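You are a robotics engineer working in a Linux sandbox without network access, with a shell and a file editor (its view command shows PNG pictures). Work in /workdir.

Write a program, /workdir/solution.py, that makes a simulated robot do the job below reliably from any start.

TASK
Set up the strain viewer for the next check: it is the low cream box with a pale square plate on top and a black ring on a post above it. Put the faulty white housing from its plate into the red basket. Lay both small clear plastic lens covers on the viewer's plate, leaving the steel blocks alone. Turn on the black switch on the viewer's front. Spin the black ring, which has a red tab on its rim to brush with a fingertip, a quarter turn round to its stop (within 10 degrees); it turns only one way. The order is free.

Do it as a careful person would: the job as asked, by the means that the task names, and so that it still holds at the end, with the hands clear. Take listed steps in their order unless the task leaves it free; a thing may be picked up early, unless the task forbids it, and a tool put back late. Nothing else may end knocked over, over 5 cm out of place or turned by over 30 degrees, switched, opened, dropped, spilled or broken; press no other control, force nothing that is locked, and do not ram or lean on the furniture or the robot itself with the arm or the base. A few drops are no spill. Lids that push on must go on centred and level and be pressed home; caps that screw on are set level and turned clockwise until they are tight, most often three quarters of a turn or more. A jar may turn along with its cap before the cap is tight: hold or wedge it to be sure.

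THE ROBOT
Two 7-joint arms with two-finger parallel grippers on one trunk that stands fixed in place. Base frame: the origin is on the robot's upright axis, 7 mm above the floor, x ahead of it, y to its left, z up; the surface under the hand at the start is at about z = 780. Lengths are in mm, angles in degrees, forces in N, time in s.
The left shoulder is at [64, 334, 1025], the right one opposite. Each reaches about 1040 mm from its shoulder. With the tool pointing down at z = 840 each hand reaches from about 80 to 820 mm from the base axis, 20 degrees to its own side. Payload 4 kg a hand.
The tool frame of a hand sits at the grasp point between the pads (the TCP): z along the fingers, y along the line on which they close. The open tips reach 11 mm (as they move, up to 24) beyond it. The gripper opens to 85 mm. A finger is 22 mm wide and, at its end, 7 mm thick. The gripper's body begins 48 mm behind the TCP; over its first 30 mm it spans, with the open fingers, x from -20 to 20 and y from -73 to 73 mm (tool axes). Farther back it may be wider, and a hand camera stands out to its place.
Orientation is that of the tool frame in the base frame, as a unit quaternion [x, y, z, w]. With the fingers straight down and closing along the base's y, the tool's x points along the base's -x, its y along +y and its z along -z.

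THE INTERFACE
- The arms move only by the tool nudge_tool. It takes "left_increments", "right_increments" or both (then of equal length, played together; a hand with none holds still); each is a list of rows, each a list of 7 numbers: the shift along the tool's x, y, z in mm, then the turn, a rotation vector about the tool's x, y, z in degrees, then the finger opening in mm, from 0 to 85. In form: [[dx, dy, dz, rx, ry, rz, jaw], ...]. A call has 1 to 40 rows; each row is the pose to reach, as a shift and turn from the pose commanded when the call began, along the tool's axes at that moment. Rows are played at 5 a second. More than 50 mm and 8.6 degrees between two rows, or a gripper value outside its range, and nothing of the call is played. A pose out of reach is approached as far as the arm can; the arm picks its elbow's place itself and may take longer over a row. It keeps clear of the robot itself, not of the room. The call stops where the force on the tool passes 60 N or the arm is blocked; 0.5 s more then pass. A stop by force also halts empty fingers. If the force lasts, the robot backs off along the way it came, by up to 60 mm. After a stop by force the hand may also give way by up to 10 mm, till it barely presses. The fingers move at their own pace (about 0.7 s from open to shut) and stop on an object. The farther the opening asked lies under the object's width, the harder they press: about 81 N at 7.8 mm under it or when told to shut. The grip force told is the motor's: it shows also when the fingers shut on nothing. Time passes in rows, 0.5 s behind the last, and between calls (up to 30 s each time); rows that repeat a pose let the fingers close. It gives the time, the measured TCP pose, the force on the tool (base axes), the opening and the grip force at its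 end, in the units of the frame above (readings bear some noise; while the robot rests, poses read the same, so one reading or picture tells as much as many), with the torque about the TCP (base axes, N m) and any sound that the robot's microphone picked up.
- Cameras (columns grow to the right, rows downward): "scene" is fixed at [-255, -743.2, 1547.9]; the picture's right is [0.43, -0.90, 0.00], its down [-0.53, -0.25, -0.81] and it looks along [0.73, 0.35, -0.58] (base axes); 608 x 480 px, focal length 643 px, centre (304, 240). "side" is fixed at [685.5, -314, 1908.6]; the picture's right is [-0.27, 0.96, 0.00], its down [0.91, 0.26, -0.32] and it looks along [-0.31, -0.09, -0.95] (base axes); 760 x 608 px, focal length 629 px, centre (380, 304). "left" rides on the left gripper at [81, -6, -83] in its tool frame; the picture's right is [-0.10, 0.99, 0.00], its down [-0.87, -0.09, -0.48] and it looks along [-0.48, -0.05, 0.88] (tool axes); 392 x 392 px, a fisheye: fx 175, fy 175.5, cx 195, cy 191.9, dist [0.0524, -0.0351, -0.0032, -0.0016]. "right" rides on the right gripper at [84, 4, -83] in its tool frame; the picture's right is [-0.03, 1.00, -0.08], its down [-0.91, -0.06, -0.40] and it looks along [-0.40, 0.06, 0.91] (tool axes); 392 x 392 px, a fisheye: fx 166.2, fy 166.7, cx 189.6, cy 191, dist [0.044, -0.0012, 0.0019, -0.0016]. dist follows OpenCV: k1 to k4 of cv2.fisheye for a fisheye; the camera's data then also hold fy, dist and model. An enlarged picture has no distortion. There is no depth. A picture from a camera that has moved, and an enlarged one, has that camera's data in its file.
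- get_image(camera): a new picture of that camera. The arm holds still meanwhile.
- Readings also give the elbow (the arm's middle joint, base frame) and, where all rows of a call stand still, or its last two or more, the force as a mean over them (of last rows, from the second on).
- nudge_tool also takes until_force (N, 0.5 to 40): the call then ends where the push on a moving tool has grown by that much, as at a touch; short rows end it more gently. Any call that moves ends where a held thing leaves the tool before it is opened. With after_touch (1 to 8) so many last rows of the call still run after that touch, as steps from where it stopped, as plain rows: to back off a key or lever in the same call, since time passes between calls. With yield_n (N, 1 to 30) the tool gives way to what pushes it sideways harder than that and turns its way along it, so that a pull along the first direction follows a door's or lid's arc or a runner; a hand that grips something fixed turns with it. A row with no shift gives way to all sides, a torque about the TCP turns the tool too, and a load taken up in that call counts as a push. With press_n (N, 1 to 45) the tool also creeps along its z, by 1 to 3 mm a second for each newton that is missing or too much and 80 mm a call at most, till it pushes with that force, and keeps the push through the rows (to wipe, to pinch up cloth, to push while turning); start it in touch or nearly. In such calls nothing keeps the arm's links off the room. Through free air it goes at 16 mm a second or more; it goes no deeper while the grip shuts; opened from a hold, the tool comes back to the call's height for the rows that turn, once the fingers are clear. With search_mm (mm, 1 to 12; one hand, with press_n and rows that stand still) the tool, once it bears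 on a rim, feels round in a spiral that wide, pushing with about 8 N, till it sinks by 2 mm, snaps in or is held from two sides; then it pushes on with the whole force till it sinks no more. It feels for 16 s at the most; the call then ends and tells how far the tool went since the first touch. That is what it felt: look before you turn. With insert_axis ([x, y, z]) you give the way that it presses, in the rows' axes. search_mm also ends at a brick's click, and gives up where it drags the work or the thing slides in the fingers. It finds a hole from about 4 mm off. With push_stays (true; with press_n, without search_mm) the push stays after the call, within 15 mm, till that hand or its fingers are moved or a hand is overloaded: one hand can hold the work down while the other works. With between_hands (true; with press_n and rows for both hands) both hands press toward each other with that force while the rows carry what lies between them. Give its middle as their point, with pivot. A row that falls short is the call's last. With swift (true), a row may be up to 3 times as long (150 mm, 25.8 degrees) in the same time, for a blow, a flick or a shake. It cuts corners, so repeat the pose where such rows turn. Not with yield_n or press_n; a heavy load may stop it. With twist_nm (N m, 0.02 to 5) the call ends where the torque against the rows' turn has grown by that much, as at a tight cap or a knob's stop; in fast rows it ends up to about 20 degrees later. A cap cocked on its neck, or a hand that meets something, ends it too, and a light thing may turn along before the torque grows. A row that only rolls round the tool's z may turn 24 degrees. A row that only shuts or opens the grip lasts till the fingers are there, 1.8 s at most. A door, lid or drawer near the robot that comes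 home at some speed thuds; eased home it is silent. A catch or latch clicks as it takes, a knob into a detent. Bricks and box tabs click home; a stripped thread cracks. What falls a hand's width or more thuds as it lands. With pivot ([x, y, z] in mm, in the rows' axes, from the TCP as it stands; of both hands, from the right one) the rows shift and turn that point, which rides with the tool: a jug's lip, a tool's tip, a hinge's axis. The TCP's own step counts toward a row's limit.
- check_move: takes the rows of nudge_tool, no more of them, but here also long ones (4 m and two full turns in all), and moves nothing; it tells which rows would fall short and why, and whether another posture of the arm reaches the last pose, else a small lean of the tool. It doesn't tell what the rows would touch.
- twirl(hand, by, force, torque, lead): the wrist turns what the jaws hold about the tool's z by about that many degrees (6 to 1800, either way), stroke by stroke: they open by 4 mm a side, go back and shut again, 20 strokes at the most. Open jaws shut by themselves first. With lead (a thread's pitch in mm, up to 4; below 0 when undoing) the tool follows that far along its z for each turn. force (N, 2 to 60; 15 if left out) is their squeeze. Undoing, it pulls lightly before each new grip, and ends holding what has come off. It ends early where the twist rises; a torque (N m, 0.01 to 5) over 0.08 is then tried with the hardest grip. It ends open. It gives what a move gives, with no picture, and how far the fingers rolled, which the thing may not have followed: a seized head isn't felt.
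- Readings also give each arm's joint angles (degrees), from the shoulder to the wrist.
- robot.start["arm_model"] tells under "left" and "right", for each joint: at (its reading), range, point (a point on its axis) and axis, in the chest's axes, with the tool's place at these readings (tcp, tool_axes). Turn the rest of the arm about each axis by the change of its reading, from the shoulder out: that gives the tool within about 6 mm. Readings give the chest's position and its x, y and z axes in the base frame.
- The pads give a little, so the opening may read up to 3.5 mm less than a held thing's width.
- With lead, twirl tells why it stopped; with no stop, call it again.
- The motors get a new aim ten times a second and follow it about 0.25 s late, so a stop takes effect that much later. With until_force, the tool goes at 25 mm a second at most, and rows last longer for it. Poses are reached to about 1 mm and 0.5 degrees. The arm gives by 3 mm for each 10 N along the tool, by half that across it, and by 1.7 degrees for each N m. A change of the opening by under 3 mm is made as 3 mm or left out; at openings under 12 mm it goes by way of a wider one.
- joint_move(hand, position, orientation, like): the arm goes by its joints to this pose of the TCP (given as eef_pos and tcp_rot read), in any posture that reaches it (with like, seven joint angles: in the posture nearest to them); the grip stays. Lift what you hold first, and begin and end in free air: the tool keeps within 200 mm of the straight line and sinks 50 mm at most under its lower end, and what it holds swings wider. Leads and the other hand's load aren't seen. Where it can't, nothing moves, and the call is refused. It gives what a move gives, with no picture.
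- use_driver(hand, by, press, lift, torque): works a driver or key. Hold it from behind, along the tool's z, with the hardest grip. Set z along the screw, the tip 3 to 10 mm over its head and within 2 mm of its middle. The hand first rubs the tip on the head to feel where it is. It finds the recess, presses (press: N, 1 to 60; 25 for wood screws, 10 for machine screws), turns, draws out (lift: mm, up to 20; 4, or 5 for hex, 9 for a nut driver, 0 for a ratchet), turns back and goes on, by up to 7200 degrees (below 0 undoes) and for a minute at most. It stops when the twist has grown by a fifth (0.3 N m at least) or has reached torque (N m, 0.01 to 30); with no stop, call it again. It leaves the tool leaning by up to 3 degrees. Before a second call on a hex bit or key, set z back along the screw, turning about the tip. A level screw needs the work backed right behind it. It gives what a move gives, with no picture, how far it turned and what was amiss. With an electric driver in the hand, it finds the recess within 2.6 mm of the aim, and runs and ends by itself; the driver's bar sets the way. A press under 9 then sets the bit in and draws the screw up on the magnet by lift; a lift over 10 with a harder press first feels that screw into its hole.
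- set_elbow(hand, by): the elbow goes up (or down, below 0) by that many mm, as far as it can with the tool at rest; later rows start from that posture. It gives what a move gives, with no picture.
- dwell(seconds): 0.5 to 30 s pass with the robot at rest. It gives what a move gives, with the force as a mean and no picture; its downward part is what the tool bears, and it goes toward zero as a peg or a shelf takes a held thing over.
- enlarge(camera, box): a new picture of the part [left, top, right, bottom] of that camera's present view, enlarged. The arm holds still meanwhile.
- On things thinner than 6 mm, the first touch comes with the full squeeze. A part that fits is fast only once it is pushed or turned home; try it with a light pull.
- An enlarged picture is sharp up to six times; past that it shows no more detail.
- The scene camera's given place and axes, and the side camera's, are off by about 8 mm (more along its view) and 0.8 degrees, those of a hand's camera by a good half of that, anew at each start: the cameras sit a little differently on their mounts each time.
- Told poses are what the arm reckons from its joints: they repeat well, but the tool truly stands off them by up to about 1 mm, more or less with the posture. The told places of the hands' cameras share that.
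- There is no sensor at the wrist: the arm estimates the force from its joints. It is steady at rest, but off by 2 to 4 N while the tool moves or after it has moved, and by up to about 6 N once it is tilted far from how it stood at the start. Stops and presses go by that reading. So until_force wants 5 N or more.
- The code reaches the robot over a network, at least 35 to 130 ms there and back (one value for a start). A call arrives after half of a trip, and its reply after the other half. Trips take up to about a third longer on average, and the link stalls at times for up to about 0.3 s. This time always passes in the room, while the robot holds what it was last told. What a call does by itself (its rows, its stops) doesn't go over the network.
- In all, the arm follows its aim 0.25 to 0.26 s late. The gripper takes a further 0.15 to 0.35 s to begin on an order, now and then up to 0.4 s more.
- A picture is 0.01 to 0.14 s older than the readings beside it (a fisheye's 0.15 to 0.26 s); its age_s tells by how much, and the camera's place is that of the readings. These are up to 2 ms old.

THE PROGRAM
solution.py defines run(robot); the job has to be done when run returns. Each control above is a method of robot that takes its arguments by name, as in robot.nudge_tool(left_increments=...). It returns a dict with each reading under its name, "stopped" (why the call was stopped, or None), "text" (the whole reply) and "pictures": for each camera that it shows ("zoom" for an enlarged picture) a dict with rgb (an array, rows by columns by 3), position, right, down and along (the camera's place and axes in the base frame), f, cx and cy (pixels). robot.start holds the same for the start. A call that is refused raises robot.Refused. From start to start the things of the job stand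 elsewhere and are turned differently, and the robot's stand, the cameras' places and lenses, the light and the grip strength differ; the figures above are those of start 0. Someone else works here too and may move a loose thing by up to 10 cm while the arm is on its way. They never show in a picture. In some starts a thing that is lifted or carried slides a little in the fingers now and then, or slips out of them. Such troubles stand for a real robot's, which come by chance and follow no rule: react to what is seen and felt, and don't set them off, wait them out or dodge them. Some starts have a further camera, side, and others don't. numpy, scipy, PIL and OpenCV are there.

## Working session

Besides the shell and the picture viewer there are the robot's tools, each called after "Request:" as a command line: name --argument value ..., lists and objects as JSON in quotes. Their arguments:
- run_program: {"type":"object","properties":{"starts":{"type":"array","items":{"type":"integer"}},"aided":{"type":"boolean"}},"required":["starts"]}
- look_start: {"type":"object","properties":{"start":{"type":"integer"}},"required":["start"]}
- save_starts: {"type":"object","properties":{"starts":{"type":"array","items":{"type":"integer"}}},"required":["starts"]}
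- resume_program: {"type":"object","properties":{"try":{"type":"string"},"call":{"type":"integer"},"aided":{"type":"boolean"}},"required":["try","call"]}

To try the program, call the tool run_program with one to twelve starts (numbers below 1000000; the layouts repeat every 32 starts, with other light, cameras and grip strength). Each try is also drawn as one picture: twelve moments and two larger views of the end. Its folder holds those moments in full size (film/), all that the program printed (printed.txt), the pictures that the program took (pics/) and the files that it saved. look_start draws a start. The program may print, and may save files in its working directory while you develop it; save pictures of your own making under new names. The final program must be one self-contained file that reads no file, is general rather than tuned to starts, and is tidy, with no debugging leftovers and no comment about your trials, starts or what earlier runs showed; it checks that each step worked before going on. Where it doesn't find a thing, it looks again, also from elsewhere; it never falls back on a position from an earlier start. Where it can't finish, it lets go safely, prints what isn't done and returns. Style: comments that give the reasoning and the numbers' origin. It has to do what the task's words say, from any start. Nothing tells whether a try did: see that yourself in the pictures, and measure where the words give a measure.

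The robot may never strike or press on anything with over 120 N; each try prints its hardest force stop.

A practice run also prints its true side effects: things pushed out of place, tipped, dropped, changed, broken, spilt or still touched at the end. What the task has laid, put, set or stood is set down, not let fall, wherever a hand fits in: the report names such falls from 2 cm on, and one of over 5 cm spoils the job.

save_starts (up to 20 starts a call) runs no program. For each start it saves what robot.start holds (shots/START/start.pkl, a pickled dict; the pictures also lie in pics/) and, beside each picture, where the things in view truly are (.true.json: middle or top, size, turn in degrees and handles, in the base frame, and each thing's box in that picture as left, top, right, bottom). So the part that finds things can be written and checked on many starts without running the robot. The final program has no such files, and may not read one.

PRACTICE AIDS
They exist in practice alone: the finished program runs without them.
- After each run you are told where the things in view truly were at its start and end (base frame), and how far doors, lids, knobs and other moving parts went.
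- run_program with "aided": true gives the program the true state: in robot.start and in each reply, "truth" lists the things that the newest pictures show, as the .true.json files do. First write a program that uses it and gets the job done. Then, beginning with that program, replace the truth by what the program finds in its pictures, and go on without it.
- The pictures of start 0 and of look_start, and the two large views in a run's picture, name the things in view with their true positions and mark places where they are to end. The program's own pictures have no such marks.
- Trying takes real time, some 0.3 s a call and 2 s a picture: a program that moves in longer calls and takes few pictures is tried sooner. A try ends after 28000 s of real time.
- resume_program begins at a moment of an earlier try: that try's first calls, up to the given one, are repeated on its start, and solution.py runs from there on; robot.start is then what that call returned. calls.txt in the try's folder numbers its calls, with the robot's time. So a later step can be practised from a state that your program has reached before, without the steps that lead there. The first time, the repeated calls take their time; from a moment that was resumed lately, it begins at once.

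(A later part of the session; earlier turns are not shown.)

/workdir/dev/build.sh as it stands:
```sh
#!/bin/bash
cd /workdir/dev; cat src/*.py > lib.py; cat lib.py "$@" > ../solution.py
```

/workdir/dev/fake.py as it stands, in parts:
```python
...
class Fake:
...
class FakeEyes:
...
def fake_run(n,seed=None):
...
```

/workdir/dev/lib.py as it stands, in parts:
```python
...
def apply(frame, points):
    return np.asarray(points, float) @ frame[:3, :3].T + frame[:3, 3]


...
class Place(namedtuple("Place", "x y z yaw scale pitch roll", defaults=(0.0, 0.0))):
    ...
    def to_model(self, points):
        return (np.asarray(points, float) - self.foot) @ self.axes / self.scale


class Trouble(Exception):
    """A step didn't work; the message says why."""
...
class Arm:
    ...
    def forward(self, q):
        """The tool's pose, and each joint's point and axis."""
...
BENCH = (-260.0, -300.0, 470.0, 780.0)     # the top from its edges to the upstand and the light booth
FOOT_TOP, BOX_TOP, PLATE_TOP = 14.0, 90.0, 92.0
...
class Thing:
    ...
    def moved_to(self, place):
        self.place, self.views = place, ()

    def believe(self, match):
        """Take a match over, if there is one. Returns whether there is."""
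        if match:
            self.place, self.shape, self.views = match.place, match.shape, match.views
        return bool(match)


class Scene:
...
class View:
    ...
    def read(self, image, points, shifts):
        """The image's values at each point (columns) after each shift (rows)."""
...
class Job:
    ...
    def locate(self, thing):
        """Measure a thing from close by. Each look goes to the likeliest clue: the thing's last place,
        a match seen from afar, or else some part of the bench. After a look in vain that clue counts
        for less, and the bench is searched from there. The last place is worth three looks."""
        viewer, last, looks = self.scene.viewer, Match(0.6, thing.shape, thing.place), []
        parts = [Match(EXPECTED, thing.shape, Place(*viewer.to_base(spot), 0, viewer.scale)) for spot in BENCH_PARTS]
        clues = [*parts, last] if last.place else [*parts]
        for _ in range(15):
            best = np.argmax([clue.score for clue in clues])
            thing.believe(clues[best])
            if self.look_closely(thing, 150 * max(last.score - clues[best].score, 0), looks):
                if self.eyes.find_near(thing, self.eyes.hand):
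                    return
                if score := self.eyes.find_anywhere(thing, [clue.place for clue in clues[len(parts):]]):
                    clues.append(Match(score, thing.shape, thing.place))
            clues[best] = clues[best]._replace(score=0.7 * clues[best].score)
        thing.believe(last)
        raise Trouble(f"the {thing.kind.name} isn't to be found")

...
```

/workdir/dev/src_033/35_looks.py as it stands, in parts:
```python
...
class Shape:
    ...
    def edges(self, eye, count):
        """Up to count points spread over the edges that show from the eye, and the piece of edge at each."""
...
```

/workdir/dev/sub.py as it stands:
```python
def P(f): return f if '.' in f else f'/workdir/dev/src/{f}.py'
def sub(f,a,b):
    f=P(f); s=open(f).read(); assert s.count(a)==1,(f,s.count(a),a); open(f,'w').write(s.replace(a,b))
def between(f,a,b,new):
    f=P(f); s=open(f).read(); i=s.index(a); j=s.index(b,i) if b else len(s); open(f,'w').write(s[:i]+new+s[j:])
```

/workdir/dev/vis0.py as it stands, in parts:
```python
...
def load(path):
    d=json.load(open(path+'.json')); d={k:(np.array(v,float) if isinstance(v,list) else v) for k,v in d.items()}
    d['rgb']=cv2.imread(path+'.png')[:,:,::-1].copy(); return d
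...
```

```bash
cd /workdir/dev && export OMP_NUM_THREADS=1 OPENBLAS_NUM_THREADS=1 && python3 - <<'E'
from sub import *
sub('80_job','''        thing.believe(last)
        raise Trouble(f"the {thing.kind.name} isn't to be found")''','''        thing.moved_to(None)
        raise Trouble(f"the {thing.kind.name} isn't to be found")''')
E
./build.sh; cat > ex.py <<'E'
"""time that loads spend where a fall would be bad.  ex.py variant first last step"""
import sys,pickle
src=open('fake.py').read().split("if __name__")[0]; exec(src)
if sys.argv[1]!='-': exec(open(sys.argv[1]).read())
REC=[]
jm,nt=Fake.joint_move,Fake.nudge_tool
def jm2(s,hand,position,orientation,like):
    q0,t0=s.q[hand].copy(),s.t; r=jm(s,hand,position,orientation,like)
    if s.held:
        P=s.arms[hand].forward(np.linspace(q0,s.q[hand],20))[0][:,:3,3]; REC[-1]+=[(*p,(s.t-t0)/20,0) for p in P]
    return r
def nt2(s,until_force=None,**k):
    (key,rows),=k.items(); h=key.split('_')[0]; P=s.arms[h].forward(s.q[h])[0][0]; t0=s.t; r=nt(s,until_force,**k)
    if s.held:
        if not np.any(np.array(rows)[:,:3]): REC.append([])
        else: REC[-1]+=[(*apply(P,row[:3]),(s.t-t0)/len(rows),1) for row in rows]
    return r
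Fake.joint_move,Fake.nudge_tool=jm2,nt2
Job.spin_ring=Job.switch_on=Job.withdraw=lambda s:None
OUT={}
for n in range(*map(int,sys.argv[2:5])):
    REC.clear(); fake_run(n); v=FakeEyes(Fake(n),None).scene.viewer; OUT[n]=[]
    for R in REC:
        A=np.array(R); A[:,:3]=v.to_model(A[:,:3]); OUT[n].append(A)
pickle.dump(OUT,open(f'ex_{sys.argv[1][:-3]}_{sys.argv[2]}.pkl','wb'))
E
cat > ex2.py <<'E'
import sys,glob,pickle,numpy as np
for name in sys.argv[1:]:
    O={}
    for f in glob.glob(f'ex_{name.strip("-+")}_*.pkl'): O.update(pickle.load(open(f,'rb')))
    rows=[]
    for n in sorted(O):
        s=''
        for k,A in enumerate(O[n]):
            x,y,z,dt,st=A.T; d=np.maximum(abs(x),abs(y)); edge=(d>85)&(d<150)&(z>115); bad=edge&((x<-abs(y)+30)|(y<-abs(x)+30))
            L=np.append(0,np.linalg.norm(np.diff(A[:,:3],axis=0),axis=1))
            rows.append((min(k,1),dt.sum(),dt[edge].sum(),dt[bad].sum(),dt[bad&(st>0)].sum(),dt[bad].sum()/dt.sum(),L.sum(),L[bad].sum())); s+=f' | {A[0,:2].round()} T {dt.sum():.0f} e {dt[edge].sum():.1f} bad {dt[bad].sum():.1f}'
        if '+' in name: print(n,s)
    R=np.array(rows)
    for k in (0,1): print(name,len(O),('housing','cover')[k],(R[:,0]==k).sum(),'T, edge, bad, bad in stroke, share, L, Lbad',R[R[:,0]==k,1:].mean(0).round(2))
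E
(time python3 ex.py - 0 32 2 > a.txt) 2>&1 | grep real & python3 ex.py - 1 32 2 > b.txt; wait; python3 ex2.py +
```

```text
Still running in the background as job /tmp/bash_jobs.1000/759d345b1f7e (pid 13758).
```

```bash
cat /tmp/bash_jobs.1000/759d345b1f7e/stdout /tmp/bash_jobs.1000/759d345b1f7e/stderr | sed 's/  */ /g' | tail -40
```

```text
real	15m34.308s
0 | [-67. 49.] T 13 e 0.9 bad 0.0 | [ 102. -185.] T 7 e 1.2 bad 1.2 | [221. 183.] T 6 e 1.2 bad 0.0
1 | [ 58. -38.] T 15 e 0.5 bad 0.0 | [ -70. -233.] T 6 e 0.8 bad 0.8 | [-55. 204.] T 9 e 1.1 bad 0.0
2 | [52. 55.] T 11 e 0.5 bad 0.0 | [-187. -199.] T 6 e 1.0 bad 1.0 | [348. 171.] T 12 e 1.1 bad 0.0
3 | [ 40. -66.] T 20 e 4.3 bad 3.9 | [-222. -83.] T 6 e 1.0 bad 1.0 | [222. -14.] T 7 e 1.0 bad 0.0
4 | [16. 48.] T 12 e 0.4 bad 0.0 | [ 37. -179.] T 6 e 1.0 bad 1.0 | [211. 204.] T 7 e 0.9 bad 0.0
5 | [49. 66.] T 12 e 1.0 bad 0.0 | [-114. -162.] T 6 e 1.0 bad 1.0 | [382. 192.] T 12 e 1.0 bad 0.0
6 | [54. 25.] T 11 e 0.6 bad 0.0 | [-189. -73.] T 8 e 1.0 bad 1.0 | [124. 225.] T 8 e 0.6 bad 0.0
7 | [50. 47.] T 10 e 0.7 bad 0.0 | [ 33. -177.] T 6 e 1.0 bad 1.0 | [200. 101.] T 8 e 1.4 bad 0.0
8 | [-54. -62.] T 14 e 0.6 bad 0.2 | [-206. -50.] T 7 e 1.2 bad 1.2 | [336. 284.] T 7 e 0.3 bad 0.0
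9 | [-53. -61.] T 12 e 2.4 bad 2.4 | [ -53. -240.] T 7 e 0.5 bad 0.5 | [254. 139.] T 8 e 1.3 bad 0.0
10 | [-19. 62.] T 13 e 1.0 bad 0.0 | [-233. -27.] T 9 e 1.2 bad 1.2 | [204. 47.] T 6 e 0.9 bad 0.0
11 | [-3. 49.] T 12 e 0.6 bad 0.0 | [-194. -111.] T 6 e 0.9 bad 0.9 | [295. 95.] T 7 e 0.7 bad 0.0
12 | [-59. 21.] T 10 e 0.5 bad 0.0 | [-155. -181.] T 6 e 1.1 bad 1.1 | [217. 149.] T 6 e 0.6 bad 0.0
13 | [38. 57.] T 12 e 0.6 bad 0.0 | [-189. -245.] T 7 e 0.6 bad 0.6 | [242. 173.] T 7 e 1.1 bad 0.0
14 | [ 11. -43.] T 11 e 1.2 bad 0.0 | [ 29. -186.] T 6 e 0.9 bad 0.9 | [221. 46.] T 9 e 1.2 bad 0.0
15 | [-26. -48.] T 10 e 0.5 bad 0.0 | [ 76. -247.] T 9 e 1.1 bad 1.1 | [223. 116.] T 8 e 0.6 bad 0.0
16 | [ 57. -25.] T 17 e 0.7 bad 0.0 | [ 8. -250.] T 9 e 0.6 bad 0.6 | [331. 106.] T 8 e 0.6 bad 0.0
17 | [19. 70.] T 9 e 0.8 bad 0.0 | [ -44. -174.] T 6 e 1.1 bad 1.1 | [351. 249.] T 8 e 0.4 bad 0.0
18 | [-49. -39.] T 14 e 0.5 bad 0.1 | [ 50. -225.] T 7 e 1.1 bad 1.1 | [179. 217.] T 7 e 0.9 bad 0.0
19 | [-43. -32.] T 10 e 1.5 bad 1.5 | [-164. -43.] T 7 e 1.2 bad 1.2 | [ 69. 383.] T 17 e 0.7 bad 0.1
20 | [-62. 23.] T 10 e 0.9 bad 0.0 | [ -93. -194.] T 6 e 1.0 bad 1.0 | [146. 245.] T 7 e 0.8 bad 0.0
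21 | [36. 29.] T 10 e 0.6 bad 0.0 | [-227. -239.] T 8 e 0.9 bad 0.9 | [269. -0.] T 7 e 0.8 bad 0.0
22 | [70. 28.] T 11 e 1.2 bad 0.0 | [-146. -248.] T 8 e 0.6 bad 0.6 | [-94. 166.] T 7 e 0.0 bad 0.0 | [-193. 179.] T 8 e 1.1 bad 1.1
23 | [54. 68.] T 12 e 2.1 bad 0.0 | [ 34. -232.] T 8 e 1.0 bad 1.0 | [318. 223.] T 9 e 1.0 bad 0.0
24 | [-28. -66.] T 15 e 3.7 bad 3.7 | [-158. -131.] T 7 e 1.2 bad 1.2 | [250. 169.] T 7 e 0.5 bad 0.0
25 | [ 12. -16.] T 16 e 0.9 bad 0.5 | [-134. -167.] T 6 e 1.0 bad 1.0 | [275. 148.] T 6 e 0.5 bad 0.0
26 | [46. 15.] T 12 e 0.8 bad 0.0 | [-108. -261.] T 7 e 1.0 bad 1.0 | [243. 70.] T 6 e 0.9 bad 0.0
27 | [-28. 62.] T 9 e 1.4 bad 1.4 | [-193. -216.] T 20 e 0.0 bad 0.0 | [ -51. -154.] T 8 e 1.1 bad 1.1 | [322. 47.] T 18 e 0.8 bad 0.1
28 | [-42. -23.] T 17 e 1.2 bad 1.1 | [ -67. -252.] T 8 e 0.8 bad 0.8 | [191. 136.] T 7 e 1.0 bad 0.0
29 | [-41. -24.] T 11 e 0.6 bad 0.0 | [-161. -181.] T 6 e 0.9 bad 0.9 | [173. 232.] T 7 e 1.0 bad 0.0
30 | [-71. -1.] T 11 e 0.6 bad 0.1 | [ -94. -173.] T 6 e 0.8 bad 0.8 | [ 76. 215.] T 6 e 1.0 bad 0.0
31 | [ -1. -33.] T 14 e 0.6 bad 0.2 | [ -47. -210.] T 6 e 0.6 bad 0.6 | [181. 245.] T 8 e 0.8 bad 0.0
+ 32 housing 32 T, edge, bad, bad in stroke, share, L, Lbad [1.2390e+01 1.0800e+00 4.7000e-01 2.0000e-02 3.0000e-02 4.9143e+02
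 3.8440e+01]
+ 32 cover 66 T, edge, bad, bad in stroke, share, L, Lbad [7.700e+00 8.800e-01 4.800e-01 0.000e+00 7.000e-02 3.294e+02 4.129e+01]
```

```bash
cd /workdir/dev && export OMP_NUM_THREADS=1 OPENBLAS_NUM_THREADS=1 && cat > tA.py <<'E'
def fall_toll(self, tools):
    x, y, z = self.viewer.to_model(tools[..., :3, 3]).T
    out = np.maximum(abs(x), abs(y))
    fall = z - 25 - PLATE_TOP * np.clip((90 - out) / 40, 0, 1)     # it hangs 25 mm low
    thrown = 1 + np.minimum(fall, 120) / 80 * np.exp(-((out - 115) / 38) ** 4)
    return (fall / 60) ** 2 * (1 + 8 * np.exp((BENCH[0] - thrown * x) / 90) + 8 * np.exp((BENCH[1] - thrown * y) / 90))
Scene.fall_toll=fall_toll
E
python3 ex.py tA.py 0 32 2 > a2.txt & python3 ex.py tA.py 1 32 2 > b2.txt; wait; sed -i 's/^import sys,glob,pickle,numpy as np/&; np.set_printoptions(suppress=True,linewidth=200)/' ex2.py; python3 ex2.py tA+ - | sed 's/  */ /g'; grep -h -v -E "LAYOUT|set up" a2.txt b2.txt
```

```text
Still running in the background as job /tmp/bash_jobs.1000/32c2250c8630 (pid 13871).
```

```bash
cat /tmp/bash_jobs.1000/32c2250c8630/stdout /tmp/bash_jobs.1000/32c2250c8630/stderr | sed 's/\[[^]]*\] T/T/g' | tail -40
```

```text
0 | T 13 e 0.9 bad 0.0 | T 8 e 0.7 bad 0.7 | T 6 e 1.2 bad 0.0
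1 | T 15 e 0.5 bad 0.0 | T 6 e 0.5 bad 0.5 | T 10 e 1.2 bad 0.0
2 | T 11 e 0.5 bad 0.0 | T 6 e 0.7 bad 0.7 | T 11 e 1.1 bad 0.0
3 | T 18 e 1.3 bad 1.3 | T 6 e 0.6 bad 0.6 | T 7 e 1.0 bad 0.0
4 | T 12 e 0.4 bad 0.0 | T 8 e 0.6 bad 0.2 | T 7 e 1.0 bad 0.0
5 | T 12 e 1.0 bad 0.0 | T 6 e 0.7 bad 0.7 | T 12 e 1.0 bad 0.0
6 | T 11 e 0.6 bad 0.0 | T 9 e 0.8 bad 0.8 | T 6 e 0.8 bad 0.0
7 | T 10 e 0.7 bad 0.0 | T 6 e 0.7 bad 0.7 | T 8 e 1.4 bad 0.0
8 | T 15 e 0.4 bad 0.0 | T 8 e 0.9 bad 0.9 | T 7 e 0.3 bad 0.0
9 | T 15 e 0.5 bad 0.2 | T 7 e 0.6 bad 0.6 | T 10 e 1.4 bad 0.0
10 | T 12 e 1.5 bad 0.0 | T 9 e 0.7 bad 0.7 | T 6 e 0.9 bad 0.0
11 | T 12 e 0.8 bad 0.0 | T 6 e 0.7 bad 0.7 | T 7 e 0.7 bad 0.0
12 | T 10 e 0.6 bad 0.0 | T 6 e 0.6 bad 0.6 | T 6 e 0.6 bad 0.0
13 | T 12 e 0.6 bad 0.0 | T 8 e 0.6 bad 0.6 | T 7 e 1.1 bad 0.0
14 | T 11 e 1.2 bad 0.0 | T 8 e 0.7 bad 0.7 | T 9 e 0.9 bad 0.0
15 | T 10 e 0.5 bad 0.0 | T 11 e 0.9 bad 0.9 | T 9 e 1.6 bad 0.0
16 | T 17 e 0.7 bad 0.0 | T 9 e 0.6 bad 0.6 | T 8 e 0.6 bad 0.0
17 | T 9 e 0.8 bad 0.0 | T 6 e 0.8 bad 0.8 | T 8 e 0.4 bad 0.0
18 | T 14 e 0.5 bad 0.1 | T 8 e 0.6 bad 0.6 | T 7 e 0.9 bad 0.0
19 | T 13 e 0.6 bad 0.0 | T 8 e 0.7 bad 0.7 | T 17 e 0.9 bad 0.3
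20 | T 10 e 0.9 bad 0.0 | T 6 e 0.8 bad 0.8 | T 7 e 0.8 bad 0.0
21 | T 10 e 0.6 bad 0.0 | T 8 e 0.5 bad 0.5 | T 7 e 0.8 bad 0.0
22 | T 11 e 1.2 bad 0.0 | T 8 e 0.6 bad 0.6 | T 7 e 0.0 bad 0.0 | T 7 e 0.6 bad 0.0
23 | T 12 e 2.1 bad 0.0 | T 9 e 0.7 bad 0.7 | T 9 e 1.0 bad 0.0
24 | T 13 e 1.9 bad 1.9 | T 7 e 0.6 bad 0.6 | T 7 e 0.5 bad 0.0
25 | T 15 e 0.9 bad 0.9 | T 9 e 0.5 bad 0.5 | T 6 e 0.5 bad 0.0
26 | T 12 e 0.8 bad 0.0 | T 9 e 0.5 bad 0.5 | T 6 e 0.9 bad 0.0
27 | T 9 e 0.8 bad 0.8 | T 20 e 0.0 bad 0.0 | T 7 e 0.6 bad 0.6 | T 19 e 1.4 bad 1.4
28 | T 17 e 1.0 bad 0.1 | T 10 e 0.6 bad 0.6 | T 7 e 1.1 bad 0.0
29 | T 11 e 0.8 bad 0.0 | T 6 e 0.6 bad 0.6 | T 7 e 1.0 bad 0.0
30 | T 10 e 0.4 bad 0.1 | T 6 e 0.6 bad 0.6 | T 6 e 1.0 bad 0.0
31 | T 14 e 1.4 bad 0.9 | T 6 e 0.6 bad 0.6 | T 7 e 1.2 bad 0.0
tA+ 32 housing 32 T, edge, bad, bad in stroke, share, L, Lbad [ 12.44 0.86 0.2 0.02 0.01 496.22 16.41]
tA+ 32 cover 66 T, edge, bad, bad in stroke, share, L, Lbad [ 7.97 0.77 0.34 0. 0.04 344.29 35.57]
- 32 housing 32 T, edge, bad, bad in stroke, share, L, Lbad [ 12.39 1.08 0.47 0.02 0.03 491.43 38.44]
- 32 cover 66 T, edge, bad, bad in stroke, share, L, Lbad [ 7.7 0.88 0.48 0. 0.07 329.4 41.29]
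```

```bash
cd /workdir/dev && python3 - <<'E'
from sub import *
between('45_scene','    def fall_toll','    # Spots are pairs','''    def fall_toll(self, tools):
        """The harm if a load fell from these tool poses. It grows with the fall, and toward the bench's
        edges. The plate's middle catches a fall, but the edges of the box and of its foot, 100 and
        120 mm out, throw a hard part outward by some one and a half times its fall."""
        x, y, z = self.viewer.to_model(tools[..., :3, 3]).T
        out = np.maximum(abs(x), abs(y))
        fall = z - 25 - PLATE_TOP * np.clip((90 - out) / 40, 0, 1)     # it hangs 25 mm low
        thrown = 1 + np.minimum(fall, 120) / 80 * np.exp(-((out - 115) / 38) ** 4)
        near_edge = np.exp((BENCH[0] - thrown * x) / 90) + np.exp((BENCH[1] - thrown * y) / 90)
        return (fall / 60) ** 2 * (1 + 8 * near_edge)

''')
E
./build.sh; cat src/20_arm.py src/35_looks.py
```

```text
# ----------------------------------------------------------------------------------------------
# The arm: kinematics from robot.start["arm_model"], and its outline as spheres.
# ----------------------------------------------------------------------------------------------

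PAD_HALF = 11.0       # half of a finger's 22 mm
WIDE_OPEN = 85.0
# The whole hand and wrist in a few generous spheres: rows of x, y, z, radius in the tool frame.
HAND_BULK = np.array([(0, 0, -15, 65), (0, 0, -70, 75), (40, 0, -130, 80), (0, 0, -220, 50), (0, 0, -300, 65)], float)


def tip_reach(opening):
    """How far the tips stand beyond the TCP. The fingers swing on 57 mm links, which gives the
    stated 11 mm when open and 24 mm when shut."""
    return np.sqrt(57.15 ** 2 - (opening / 2 - 5.5) ** 2) - 32.5


def finger_spheres(opening):
    """The pads and their backing, true to size."""
    tip, y = tip_reach(opening), opening / 2
    one = [(x, y + 3.5, tip - back, 3.5) for x in (-8, 8) for back in (3, 12, 22, 33)]
    one += [(0, y + 3.5, tip - 3, 3.5)] + [(0, y + 7, tip - back, 7) for back in (11, 22, 33)]
    return np.vstack([one, np.array(one) * [1, -1, 1, 1]])


def body_spheres(opening, camera):
    """The rest of the hand, read off pictures of it and made about 2 mm too large."""
    tip, y = tip_reach(opening), opening / 2
    outer, crank = np.array([y + 25, tip - 51]), np.array([56 + opening / 12, -63 - opening / 3.6])
    side = [(x, y + 7.5, tip - 46, 9) for x in (-8, 8)]                                   # knuckles
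    side += [(x, *(outer + t * (crank - outer)), 10) for x in (-6, 6) for t in (0, 0.5, 1)]  # outer links
    side += [(0, y / 2 + 10, tip / 2 - 63, 20), (0, 22, -82, 22)]                         # palm
    side += [(*(26 * heading(a))[:2], -113, 15) for a in (22, 67, 113, 158)]              # the body's rim
    side += [(-46, 14, z, 11) for z in (-90, -112)]                 # box on the side away from the camera
    side += [(x, y, -151, 16) for x, y in ((42, 35), (62, 35), (62, 12))]    # white module behind the camera
    middle = [(0, 0, z, 40) for z in range(-130, -221, -18)] + [(-40, 0, -101, 16), (55, 0, -115, 12)]
    cube = apply(camera, list(itertools.product((-7, 7), (-7, 7), (-23, -9))))     # 26 mm, behind the lens
    return np.vstack([side, np.array(side) * [1, -1, 1, 1], middle, np.column_stack([cube, np.full(8, 9.5)])])


class Arm:
    """Joint angles are in radians here; every method works on many postures at once."""

    def __init__(self, hand, start):
        model = start["arm_model"][hand]
        chest = pose(np.transpose(start["chest axes"]), start["chest position"])
        self.hand = hand
        self.at = np.radians(model["at"])
        self.low, self.high = np.radians(model["range"]).T
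        self.points = apply(chest, model["point"])
        self.axes = unit(np.array(model["axis"]) @ chest[:3, :3].T)
        tool_axes = Rotation.from_matrix(np.transpose(model["tool_axes"])).as_matrix()
        self.tool = chest @ pose(tool_axes, model["tcp"])
        # With all joints at zero the arm stands straight up and its axes lie along z and y in turn.
        tool, points, axes = (a[0] for a in self.forward(np.zeros(7)))
        self.signs = np.sign(axes[:, 1] + axes[:, 2])
        self.zero_axes = tool[:3, :3]
        self.shoulder = np.array([*points[0, :2], points[1, 2]])
        self.upper, self.fore, self.wrist = np.diff([*points[1::2, 2], tool[2, 3]])
        self.camera = np.linalg.inv(self.read_pose(start)) @ told_pose(start["pictures"][hand])

    def read_pose(self, reading):
        axes = Rotation.from_quat(reading[self.hand + "_tcp_rot"]).as_matrix()
        return pose(axes, reading[self.hand + "_eef_pos"])

    def read_joints(self, reading):
        return np.radians(reading[self.hand + "_joint angles"])

    def forward(self, q):
        """The tool's pose, and each joint's point and axis."""
        q = np.atleast_2d(q) - self.at
        points, axes = np.empty((2, len(q), 7, 3))
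        turned, shift = np.tile(np.eye(3), (len(q), 1, 1)), np.zeros((len(q), 3))
        for i in range(7):
            points[:, i], axes[:, i] = turned @ self.points[i] + shift, turned @ self.axes[i]
            k, angle = np.cross(np.eye(3), self.axes[i]), q[:, i, None, None]
            turned = turned @ (np.eye(3) + np.sin(angle) * k + (1 - np.cos(angle)) * (k @ k))
            shift = points[:, i] - turned @ self.points[i]
        return pose(turned, shift) @ self.tool, points, axes

    def follow(self, q, goals, rounds=4):
        """The postures that reach the goals with the least joint motion, and whether they do.
        Turns are weighed by the hand's length, 300 mm."""
        for round_ in range(rounds + 1):
            tool, points, axes = self.forward(q)
            turn = np.cross(tool[:, :3, :3], goals[:, :3, :3], axis=1).sum(2) / 2
            error = np.hstack([goals[:, :3, 3] - tool[:, :3, 3], 300 * turn])
            if round_ == rounds:
                return q, np.linalg.norm(error, axis=1) < 2.0
            effect = np.concatenate([np.cross(axes, tool[:, None, :3, 3] - points), 300 * axes], axis=2)
            normal = effect.transpose(0, 2, 1) @ effect + 25 * np.eye(6)
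            q = q + np.clip((effect @ np.linalg.solve(normal, error[..., None]))[..., 0], -0.5, 0.5)

    def slack(self, q):
        """Degrees left to the nearest joint limit."""
        return np.degrees(np.minimum(q - self.low, self.high - q).min(-1))

    def wrist_offset(self, goals):
        return goals[..., :3, 3] - self.wrist * goals[..., :3, 2] - self.shoulder

    def may_reach(self, goals):
        """The elbow's limit of 145 degrees keeps the wrist some 245 mm from the shoulder."""
        distance = np.linalg.norm(self.wrist_offset(goals), axis=-1)
        return (distance > 250) & (distance < self.upper + self.fore - 3)

    def postures(self, goals):
        """All ways to reach each goal: the elbow swung round in steps, the shoulder and the wrist
        flipped or not. The closed form leaves out the links' small offsets; follow() adds them."""
        swings = np.radians(np.arange(-90, 91, 22.5))
        index = np.repeat(np.arange(len(goals)), len(swings))
        swing = np.tile(swings, len(goals))[:, None]
        offset = self.wrist_offset(goals[index])
        distance, way = np.linalg.norm(offset, axis=1, keepdims=True), unit(offset)
        along = (distance ** 2 + self.upper ** 2 - self.fore ** 2) / (2 * distance)
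        up = unit(EZ - way * way[:, 2:])
        out = np.cos(swing) * up + np.sin(swing) * np.cross(way, up)
        elbow = way * along + out * np.sqrt(np.maximum(self.upper ** 2 - along ** 2, 1))
        upper, fore = unit(elbow), unit(offset - elbow)
        hinge = unit(np.cross(upper, fore)) * self.signs[3]
        bend = np.arccos(np.clip((upper * fore).sum(1), -1, 1)) * self.signs[3]

        def ball_joint(m):
            angles = np.column_stack([np.arctan2(m[:, 1, 2], m[:, 0, 2]), np.arccos(np.clip(m[:, 2, 2], -1, 1)),
                                      np.arctan2(m[:, 2, 1], -m[:, 2, 0])])
            return angles, angles * [1, -1, 1] + [np.pi, 0, np.pi]

        shoulders = ball_joint(np.stack([np.cross(hinge, upper), hinge, upper], axis=2))
        to_fore = np.stack([np.cross(hinge, fore), hinge, fore], axis=1)
        wrists = ball_joint(to_fore @ goals[index, :3, :3] @ self.zero_axes.T)
        q = np.vstack([np.column_stack([s, bend, w]) for s in shoulders for w in wrists]) * self.signs
        q, index = (q + np.pi) % (2 * np.pi) - np.pi, np.tile(index, 4)
        inside = self.slack(q) > 0
        return q[inside], index[inside]

    def link_spheres(self, tool, points, axes):
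        """Centres and radii along the upper arm, the forearm and the wrist. The links are 90 mm
        thick, more at the hinges; the radii allow for an elbow that picks its own place."""
        shoulder, elbow, wrist = points[:, 1], points[:, 3], points[:, 5]
        spheres = [(shoulder + t * (elbow - shoulder), 62) for t in (0.2, 0.4, 0.6, 0.8)]
        spheres += [(elbow + side * axes[:, 3], 70) for side in (-30, 30)]
        spheres += [(elbow + t * (wrist - elbow), 60) for t in (0.22, 0.42, 0.62, 0.82)]
        spheres += [(wrist + side * axes[:, 5], 55) for side in (-25, 25)]
        spheres += [(wrist + ahead * tool[:, :3, 2], radius) for ahead, radius in ((35, 60), (65, 50))]
        return np.stack([s[0] for s in spheres], axis=1), np.array([s[1] for s in spheres], float)

    def outline(self, reading, hand=HAND_BULK):
        """The whole arm as it stands, as rows of x, y, z, radius in the base frame."""
        hand = np.column_stack([apply(self.read_pose(reading), hand[:, :3]), hand[:, 3]])
        centres, radii = self.link_spheres(*self.forward(self.read_joints(reading)))
        column = [(*(self.shoulder - down * EZ), 65) for down in (0, 80, 160, 240)]
        return np.vstack([column, np.column_stack([centres[0], radii]), hand])


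# ----------------------------------------------------------------------------------------------
# How things look. White and clear parts on a pale bench have no colour to go by under changing
# light, but their edges are sharp; so each thing is a few convex solids whose edges are sought.
# ----------------------------------------------------------------------------------------------

PALE, DARK, RED = (0, 0), (1, 0), (0, 1)
# The least bend, in degrees, at which an edge inside the outline shows. Black parts show none.
CRISP, ROUND, BLACK = 35, 80, 180


class Shape:
    """solids: pairs of corner points and one of the bends above. marks: pairs of points and their tone."""

    def __init__(self, solids, marks=()):
        self.solids, self.planes, ends, faces, creases = solids, [], [], [], []
        for points, bend in solids:
            hull = ConvexHull(points)
            self.planes.append(np.unique(hull.equations.round(4), axis=0))
            for (face, corner), other in np.ndenumerate(hull.neighbors):
                cos = hull.equations[face, :3] @ hull.equations[other, :3]
                if face < other and cos < 0.9995:
                    ends.append(hull.points[np.delete(hull.simplices[face], corner)])
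                    faces.append(hull.equations[[face, other]])
                    creases.append(cos < np.cos(np.radians(bend)))
        self.ends, self.faces, self.creases = np.array(ends), np.array(faces), np.array(creases)
        self.marks = np.array([(*point, *tone) for points, tone in marks for point in points]).reshape(-1, 5)
        self.points = np.vstack([points for points, _ in solids])
        self.size = np.ptp(self.points, axis=0)
        self.on_edge = self.size[2] > self.size[1]

    def hides(self, eye, points):
        """Whether the ray from each point to the eye goes more than 0.2 mm deep through a solid."""
        hidden = np.zeros(len(points), bool)
        for planes in self.planes:
            outside, rate = points @ planes[:, :3].T + planes[:, 3] + 0.2, (eye - points) @ planes[:, :3].T + 1e-9
            crossing = -outside / rate
            hidden |= np.where(rate < 0, crossing, 0).max(1, initial=0) < np.where(rate > 0, crossing, 1).min(1, initial=1)
        return hidden

    def edges(self, eye, count):
        """Up to count points spread over the edges that show from the eye, and the piece of edge at each."""
        facing = self.faces[..., :3] @ eye + self.faces[..., 3] > 0
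        if not facing.any():     # the eye is inside, as a hand's camera may be in the basket
            return np.zeros((2, 0, 3))
        first, last = self.ends[(facing.sum(1) == 1) | (facing.all(1) & self.creases)].transpose(1, 0, 2)
        lengths = np.cumsum([0, *np.linalg.norm(last - first, axis=1)])
        at = (np.arange(count) + 0.5) * lengths[-1] / count
        edge = np.searchsorted(lengths, at) - 1
        ways = unit(last - first)[edge]
        points = first[edge] + ways * (at - lengths[edge])[:, None]
        shown = ~self.hides(eye, points)
        return points[shown], ways[shown] * lengths[-1] / count

    def lying(self, pitch, roll):
        """The same thing on another face, with the middle of its foot at the origin again."""
        axes = Place(0, 0, 0, 0, 1, pitch, roll).axes
        points = self.points @ axes.T
        foot = points.min(0) + np.ptp(points, axis=0) * [0.5, 0.5, 0]
        return Shape([(part @ axes.T - foot, bend) for part, bend in self.solids])


def slab(outline, *heights):
    return np.array([(x, y, z) for x, y in outline for z in heights], float)


def disc(x, y, radius, sides=16):
    return [(x, y) + radius * heading(angle)[:2] for angle in np.arange(sides) * 360 / sides]


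def rounded(half_x, half_y, radius):
    return [p for sx in (-1, 1) for sy in (-1, 1) for p in disc(sx * (half_x - radius), sy * (half_y - radius), radius)]


def chamfered(low, high, by):
    return np.vstack([corners(low + inset, high - inset) for inset in by * (1 - np.eye(3))])


def side_wall(profile, outer, inner):
    """The inner face ends within the floor and the end wall, since no seam shows on their outsides."""
    return np.array([(x, outer, z) for x, z in profile] + [(max(x, -33), inner, max(z, 0.5)) for x, z in profile])


TAB = slab(disc(-TAB_ORBIT, 0, TAB_RADIUS), RING_TOP, TAB_TOP)
PADDLE = chamfered((-20, -PADDLE_THICKNESS / 2, -15), (0, PADDLE_THICKNESS / 2, 15), 2)
COLLAR = slab(disc(0, 0, 12.4), 1, 6)[:, [2, 0, 1]]

TAB_SHAPE = Shape([(TAB, ROUND)], [(slab(disc(-TAB_ORBIT, 0, 3, 3), 297, 308, 319), RED)])    # about the ring's axis
SWITCH_SHAPE = Shape([(PADDLE, BLACK), (COLLAR, BLACK)], [(corners((-14, -1, -9), (-6, 1, 9)), DARK)])    # about its hub
VIEWER_SHAPE = Shape(
    [(corners((-70, -70, BOX_TOP), (70, 70, PLATE_TOP)), CRISP),
     (chamfered((-100, -100, FOOT_TOP), (100, 100, BOX_TOP), 8), CRISP),
     (chamfered((-120, -120, 0), (160, 120, FOOT_TOP), 3), CRISP),
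     (slab(disc(125, 0, 9), FOOT_TOP, 299), ROUND),
     (chamfered((65, -12, 275), (135, 12, 290), 3), BLACK),
     (np.vstack([slab(disc(0, 0, 66.8, 12), -4, 4), slab(disc(0, 0, 60, 12), -8, 8)]) + RING_MIDDLE, BLACK),
     *((slab(disc(x, y, 7.5), FOOT_TOP, 19), BLACK) for x in (-104, 144) for y in (-104, 104))],
    [(slab(disc(0, 0, 56, 7), 0) + RING_MIDDLE, DARK), (slab([(85, 0), (98, 0), (111, 0)], 283), DARK),
     (slab(disc(0, 0, 80, 8), BOX_TOP), PALE)])

# The basket is found by its red outline alone: its lattice and rim have too many like edges.
BASKET_SHAPE = Shape(
    [(np.vstack([corners((-93, -64, 0), (93, 64, 0)), corners((-118, -88, 58), (118, 88, 61))]), BLACK)],
    [(slab(itertools.product((-100, -35, 35, 100), (-70, 0, 70)), 58), RED)])

COVER_SHAPE = Shape([(slab(rounded(26.7, 17.8, 6), 0, 12.5), ROUND), (slab(rounded(24, 15, 6), 11.5, 16), ROUND)])

HOUSING_SHAPE = Shape(     # floor, left wall, right wall, end wall, rib
    [(slab([(-33, -23.5), (-33, 23.5), (18, 23.5), (29.3, 14.7), (33.7, 2), (32.3, -12.5), (24, -23.5)], 0, 3), ROUND),
     (side_wall([(-33.5, 0), (-33.5, 20), (-10, 20), (2, 17.5), (12, 11), (18, 2), (18, 0)], 24, 21), ROUND),
     (side_wall([(-33.5, 0), (-33.5, 20), (0, 20), (10, 17), (19, 11), (24, 3.5), (24, 0)], -24, -21), ROUND),
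     (corners((-33.5, -23.5, 0.5), (-30.5, 23.5, 19.7)), ROUND),
     (corners((1, -22, 2), (3, 22, RIB_TOP)), ROUND)])

# These only serve to tell what is hidden, and which edges are accounted for.
BASKET_WALLS = Shape([(corners(low, high), ROUND) for name, low, high, _ in basket_blocks() if name == "basket"])
SURROUNDINGS = Shape(
    [(corners(low, high), BLACK) for name, low, high, _ in FIXTURES if name in ("gauge", "light booth")]
    + [(np.array([(x, *p) for x, y, z in ends for p in disc(y, z, 3.3, 8)]), BLACK) for ends in zip(LEAD, LEAD[1:])])
```

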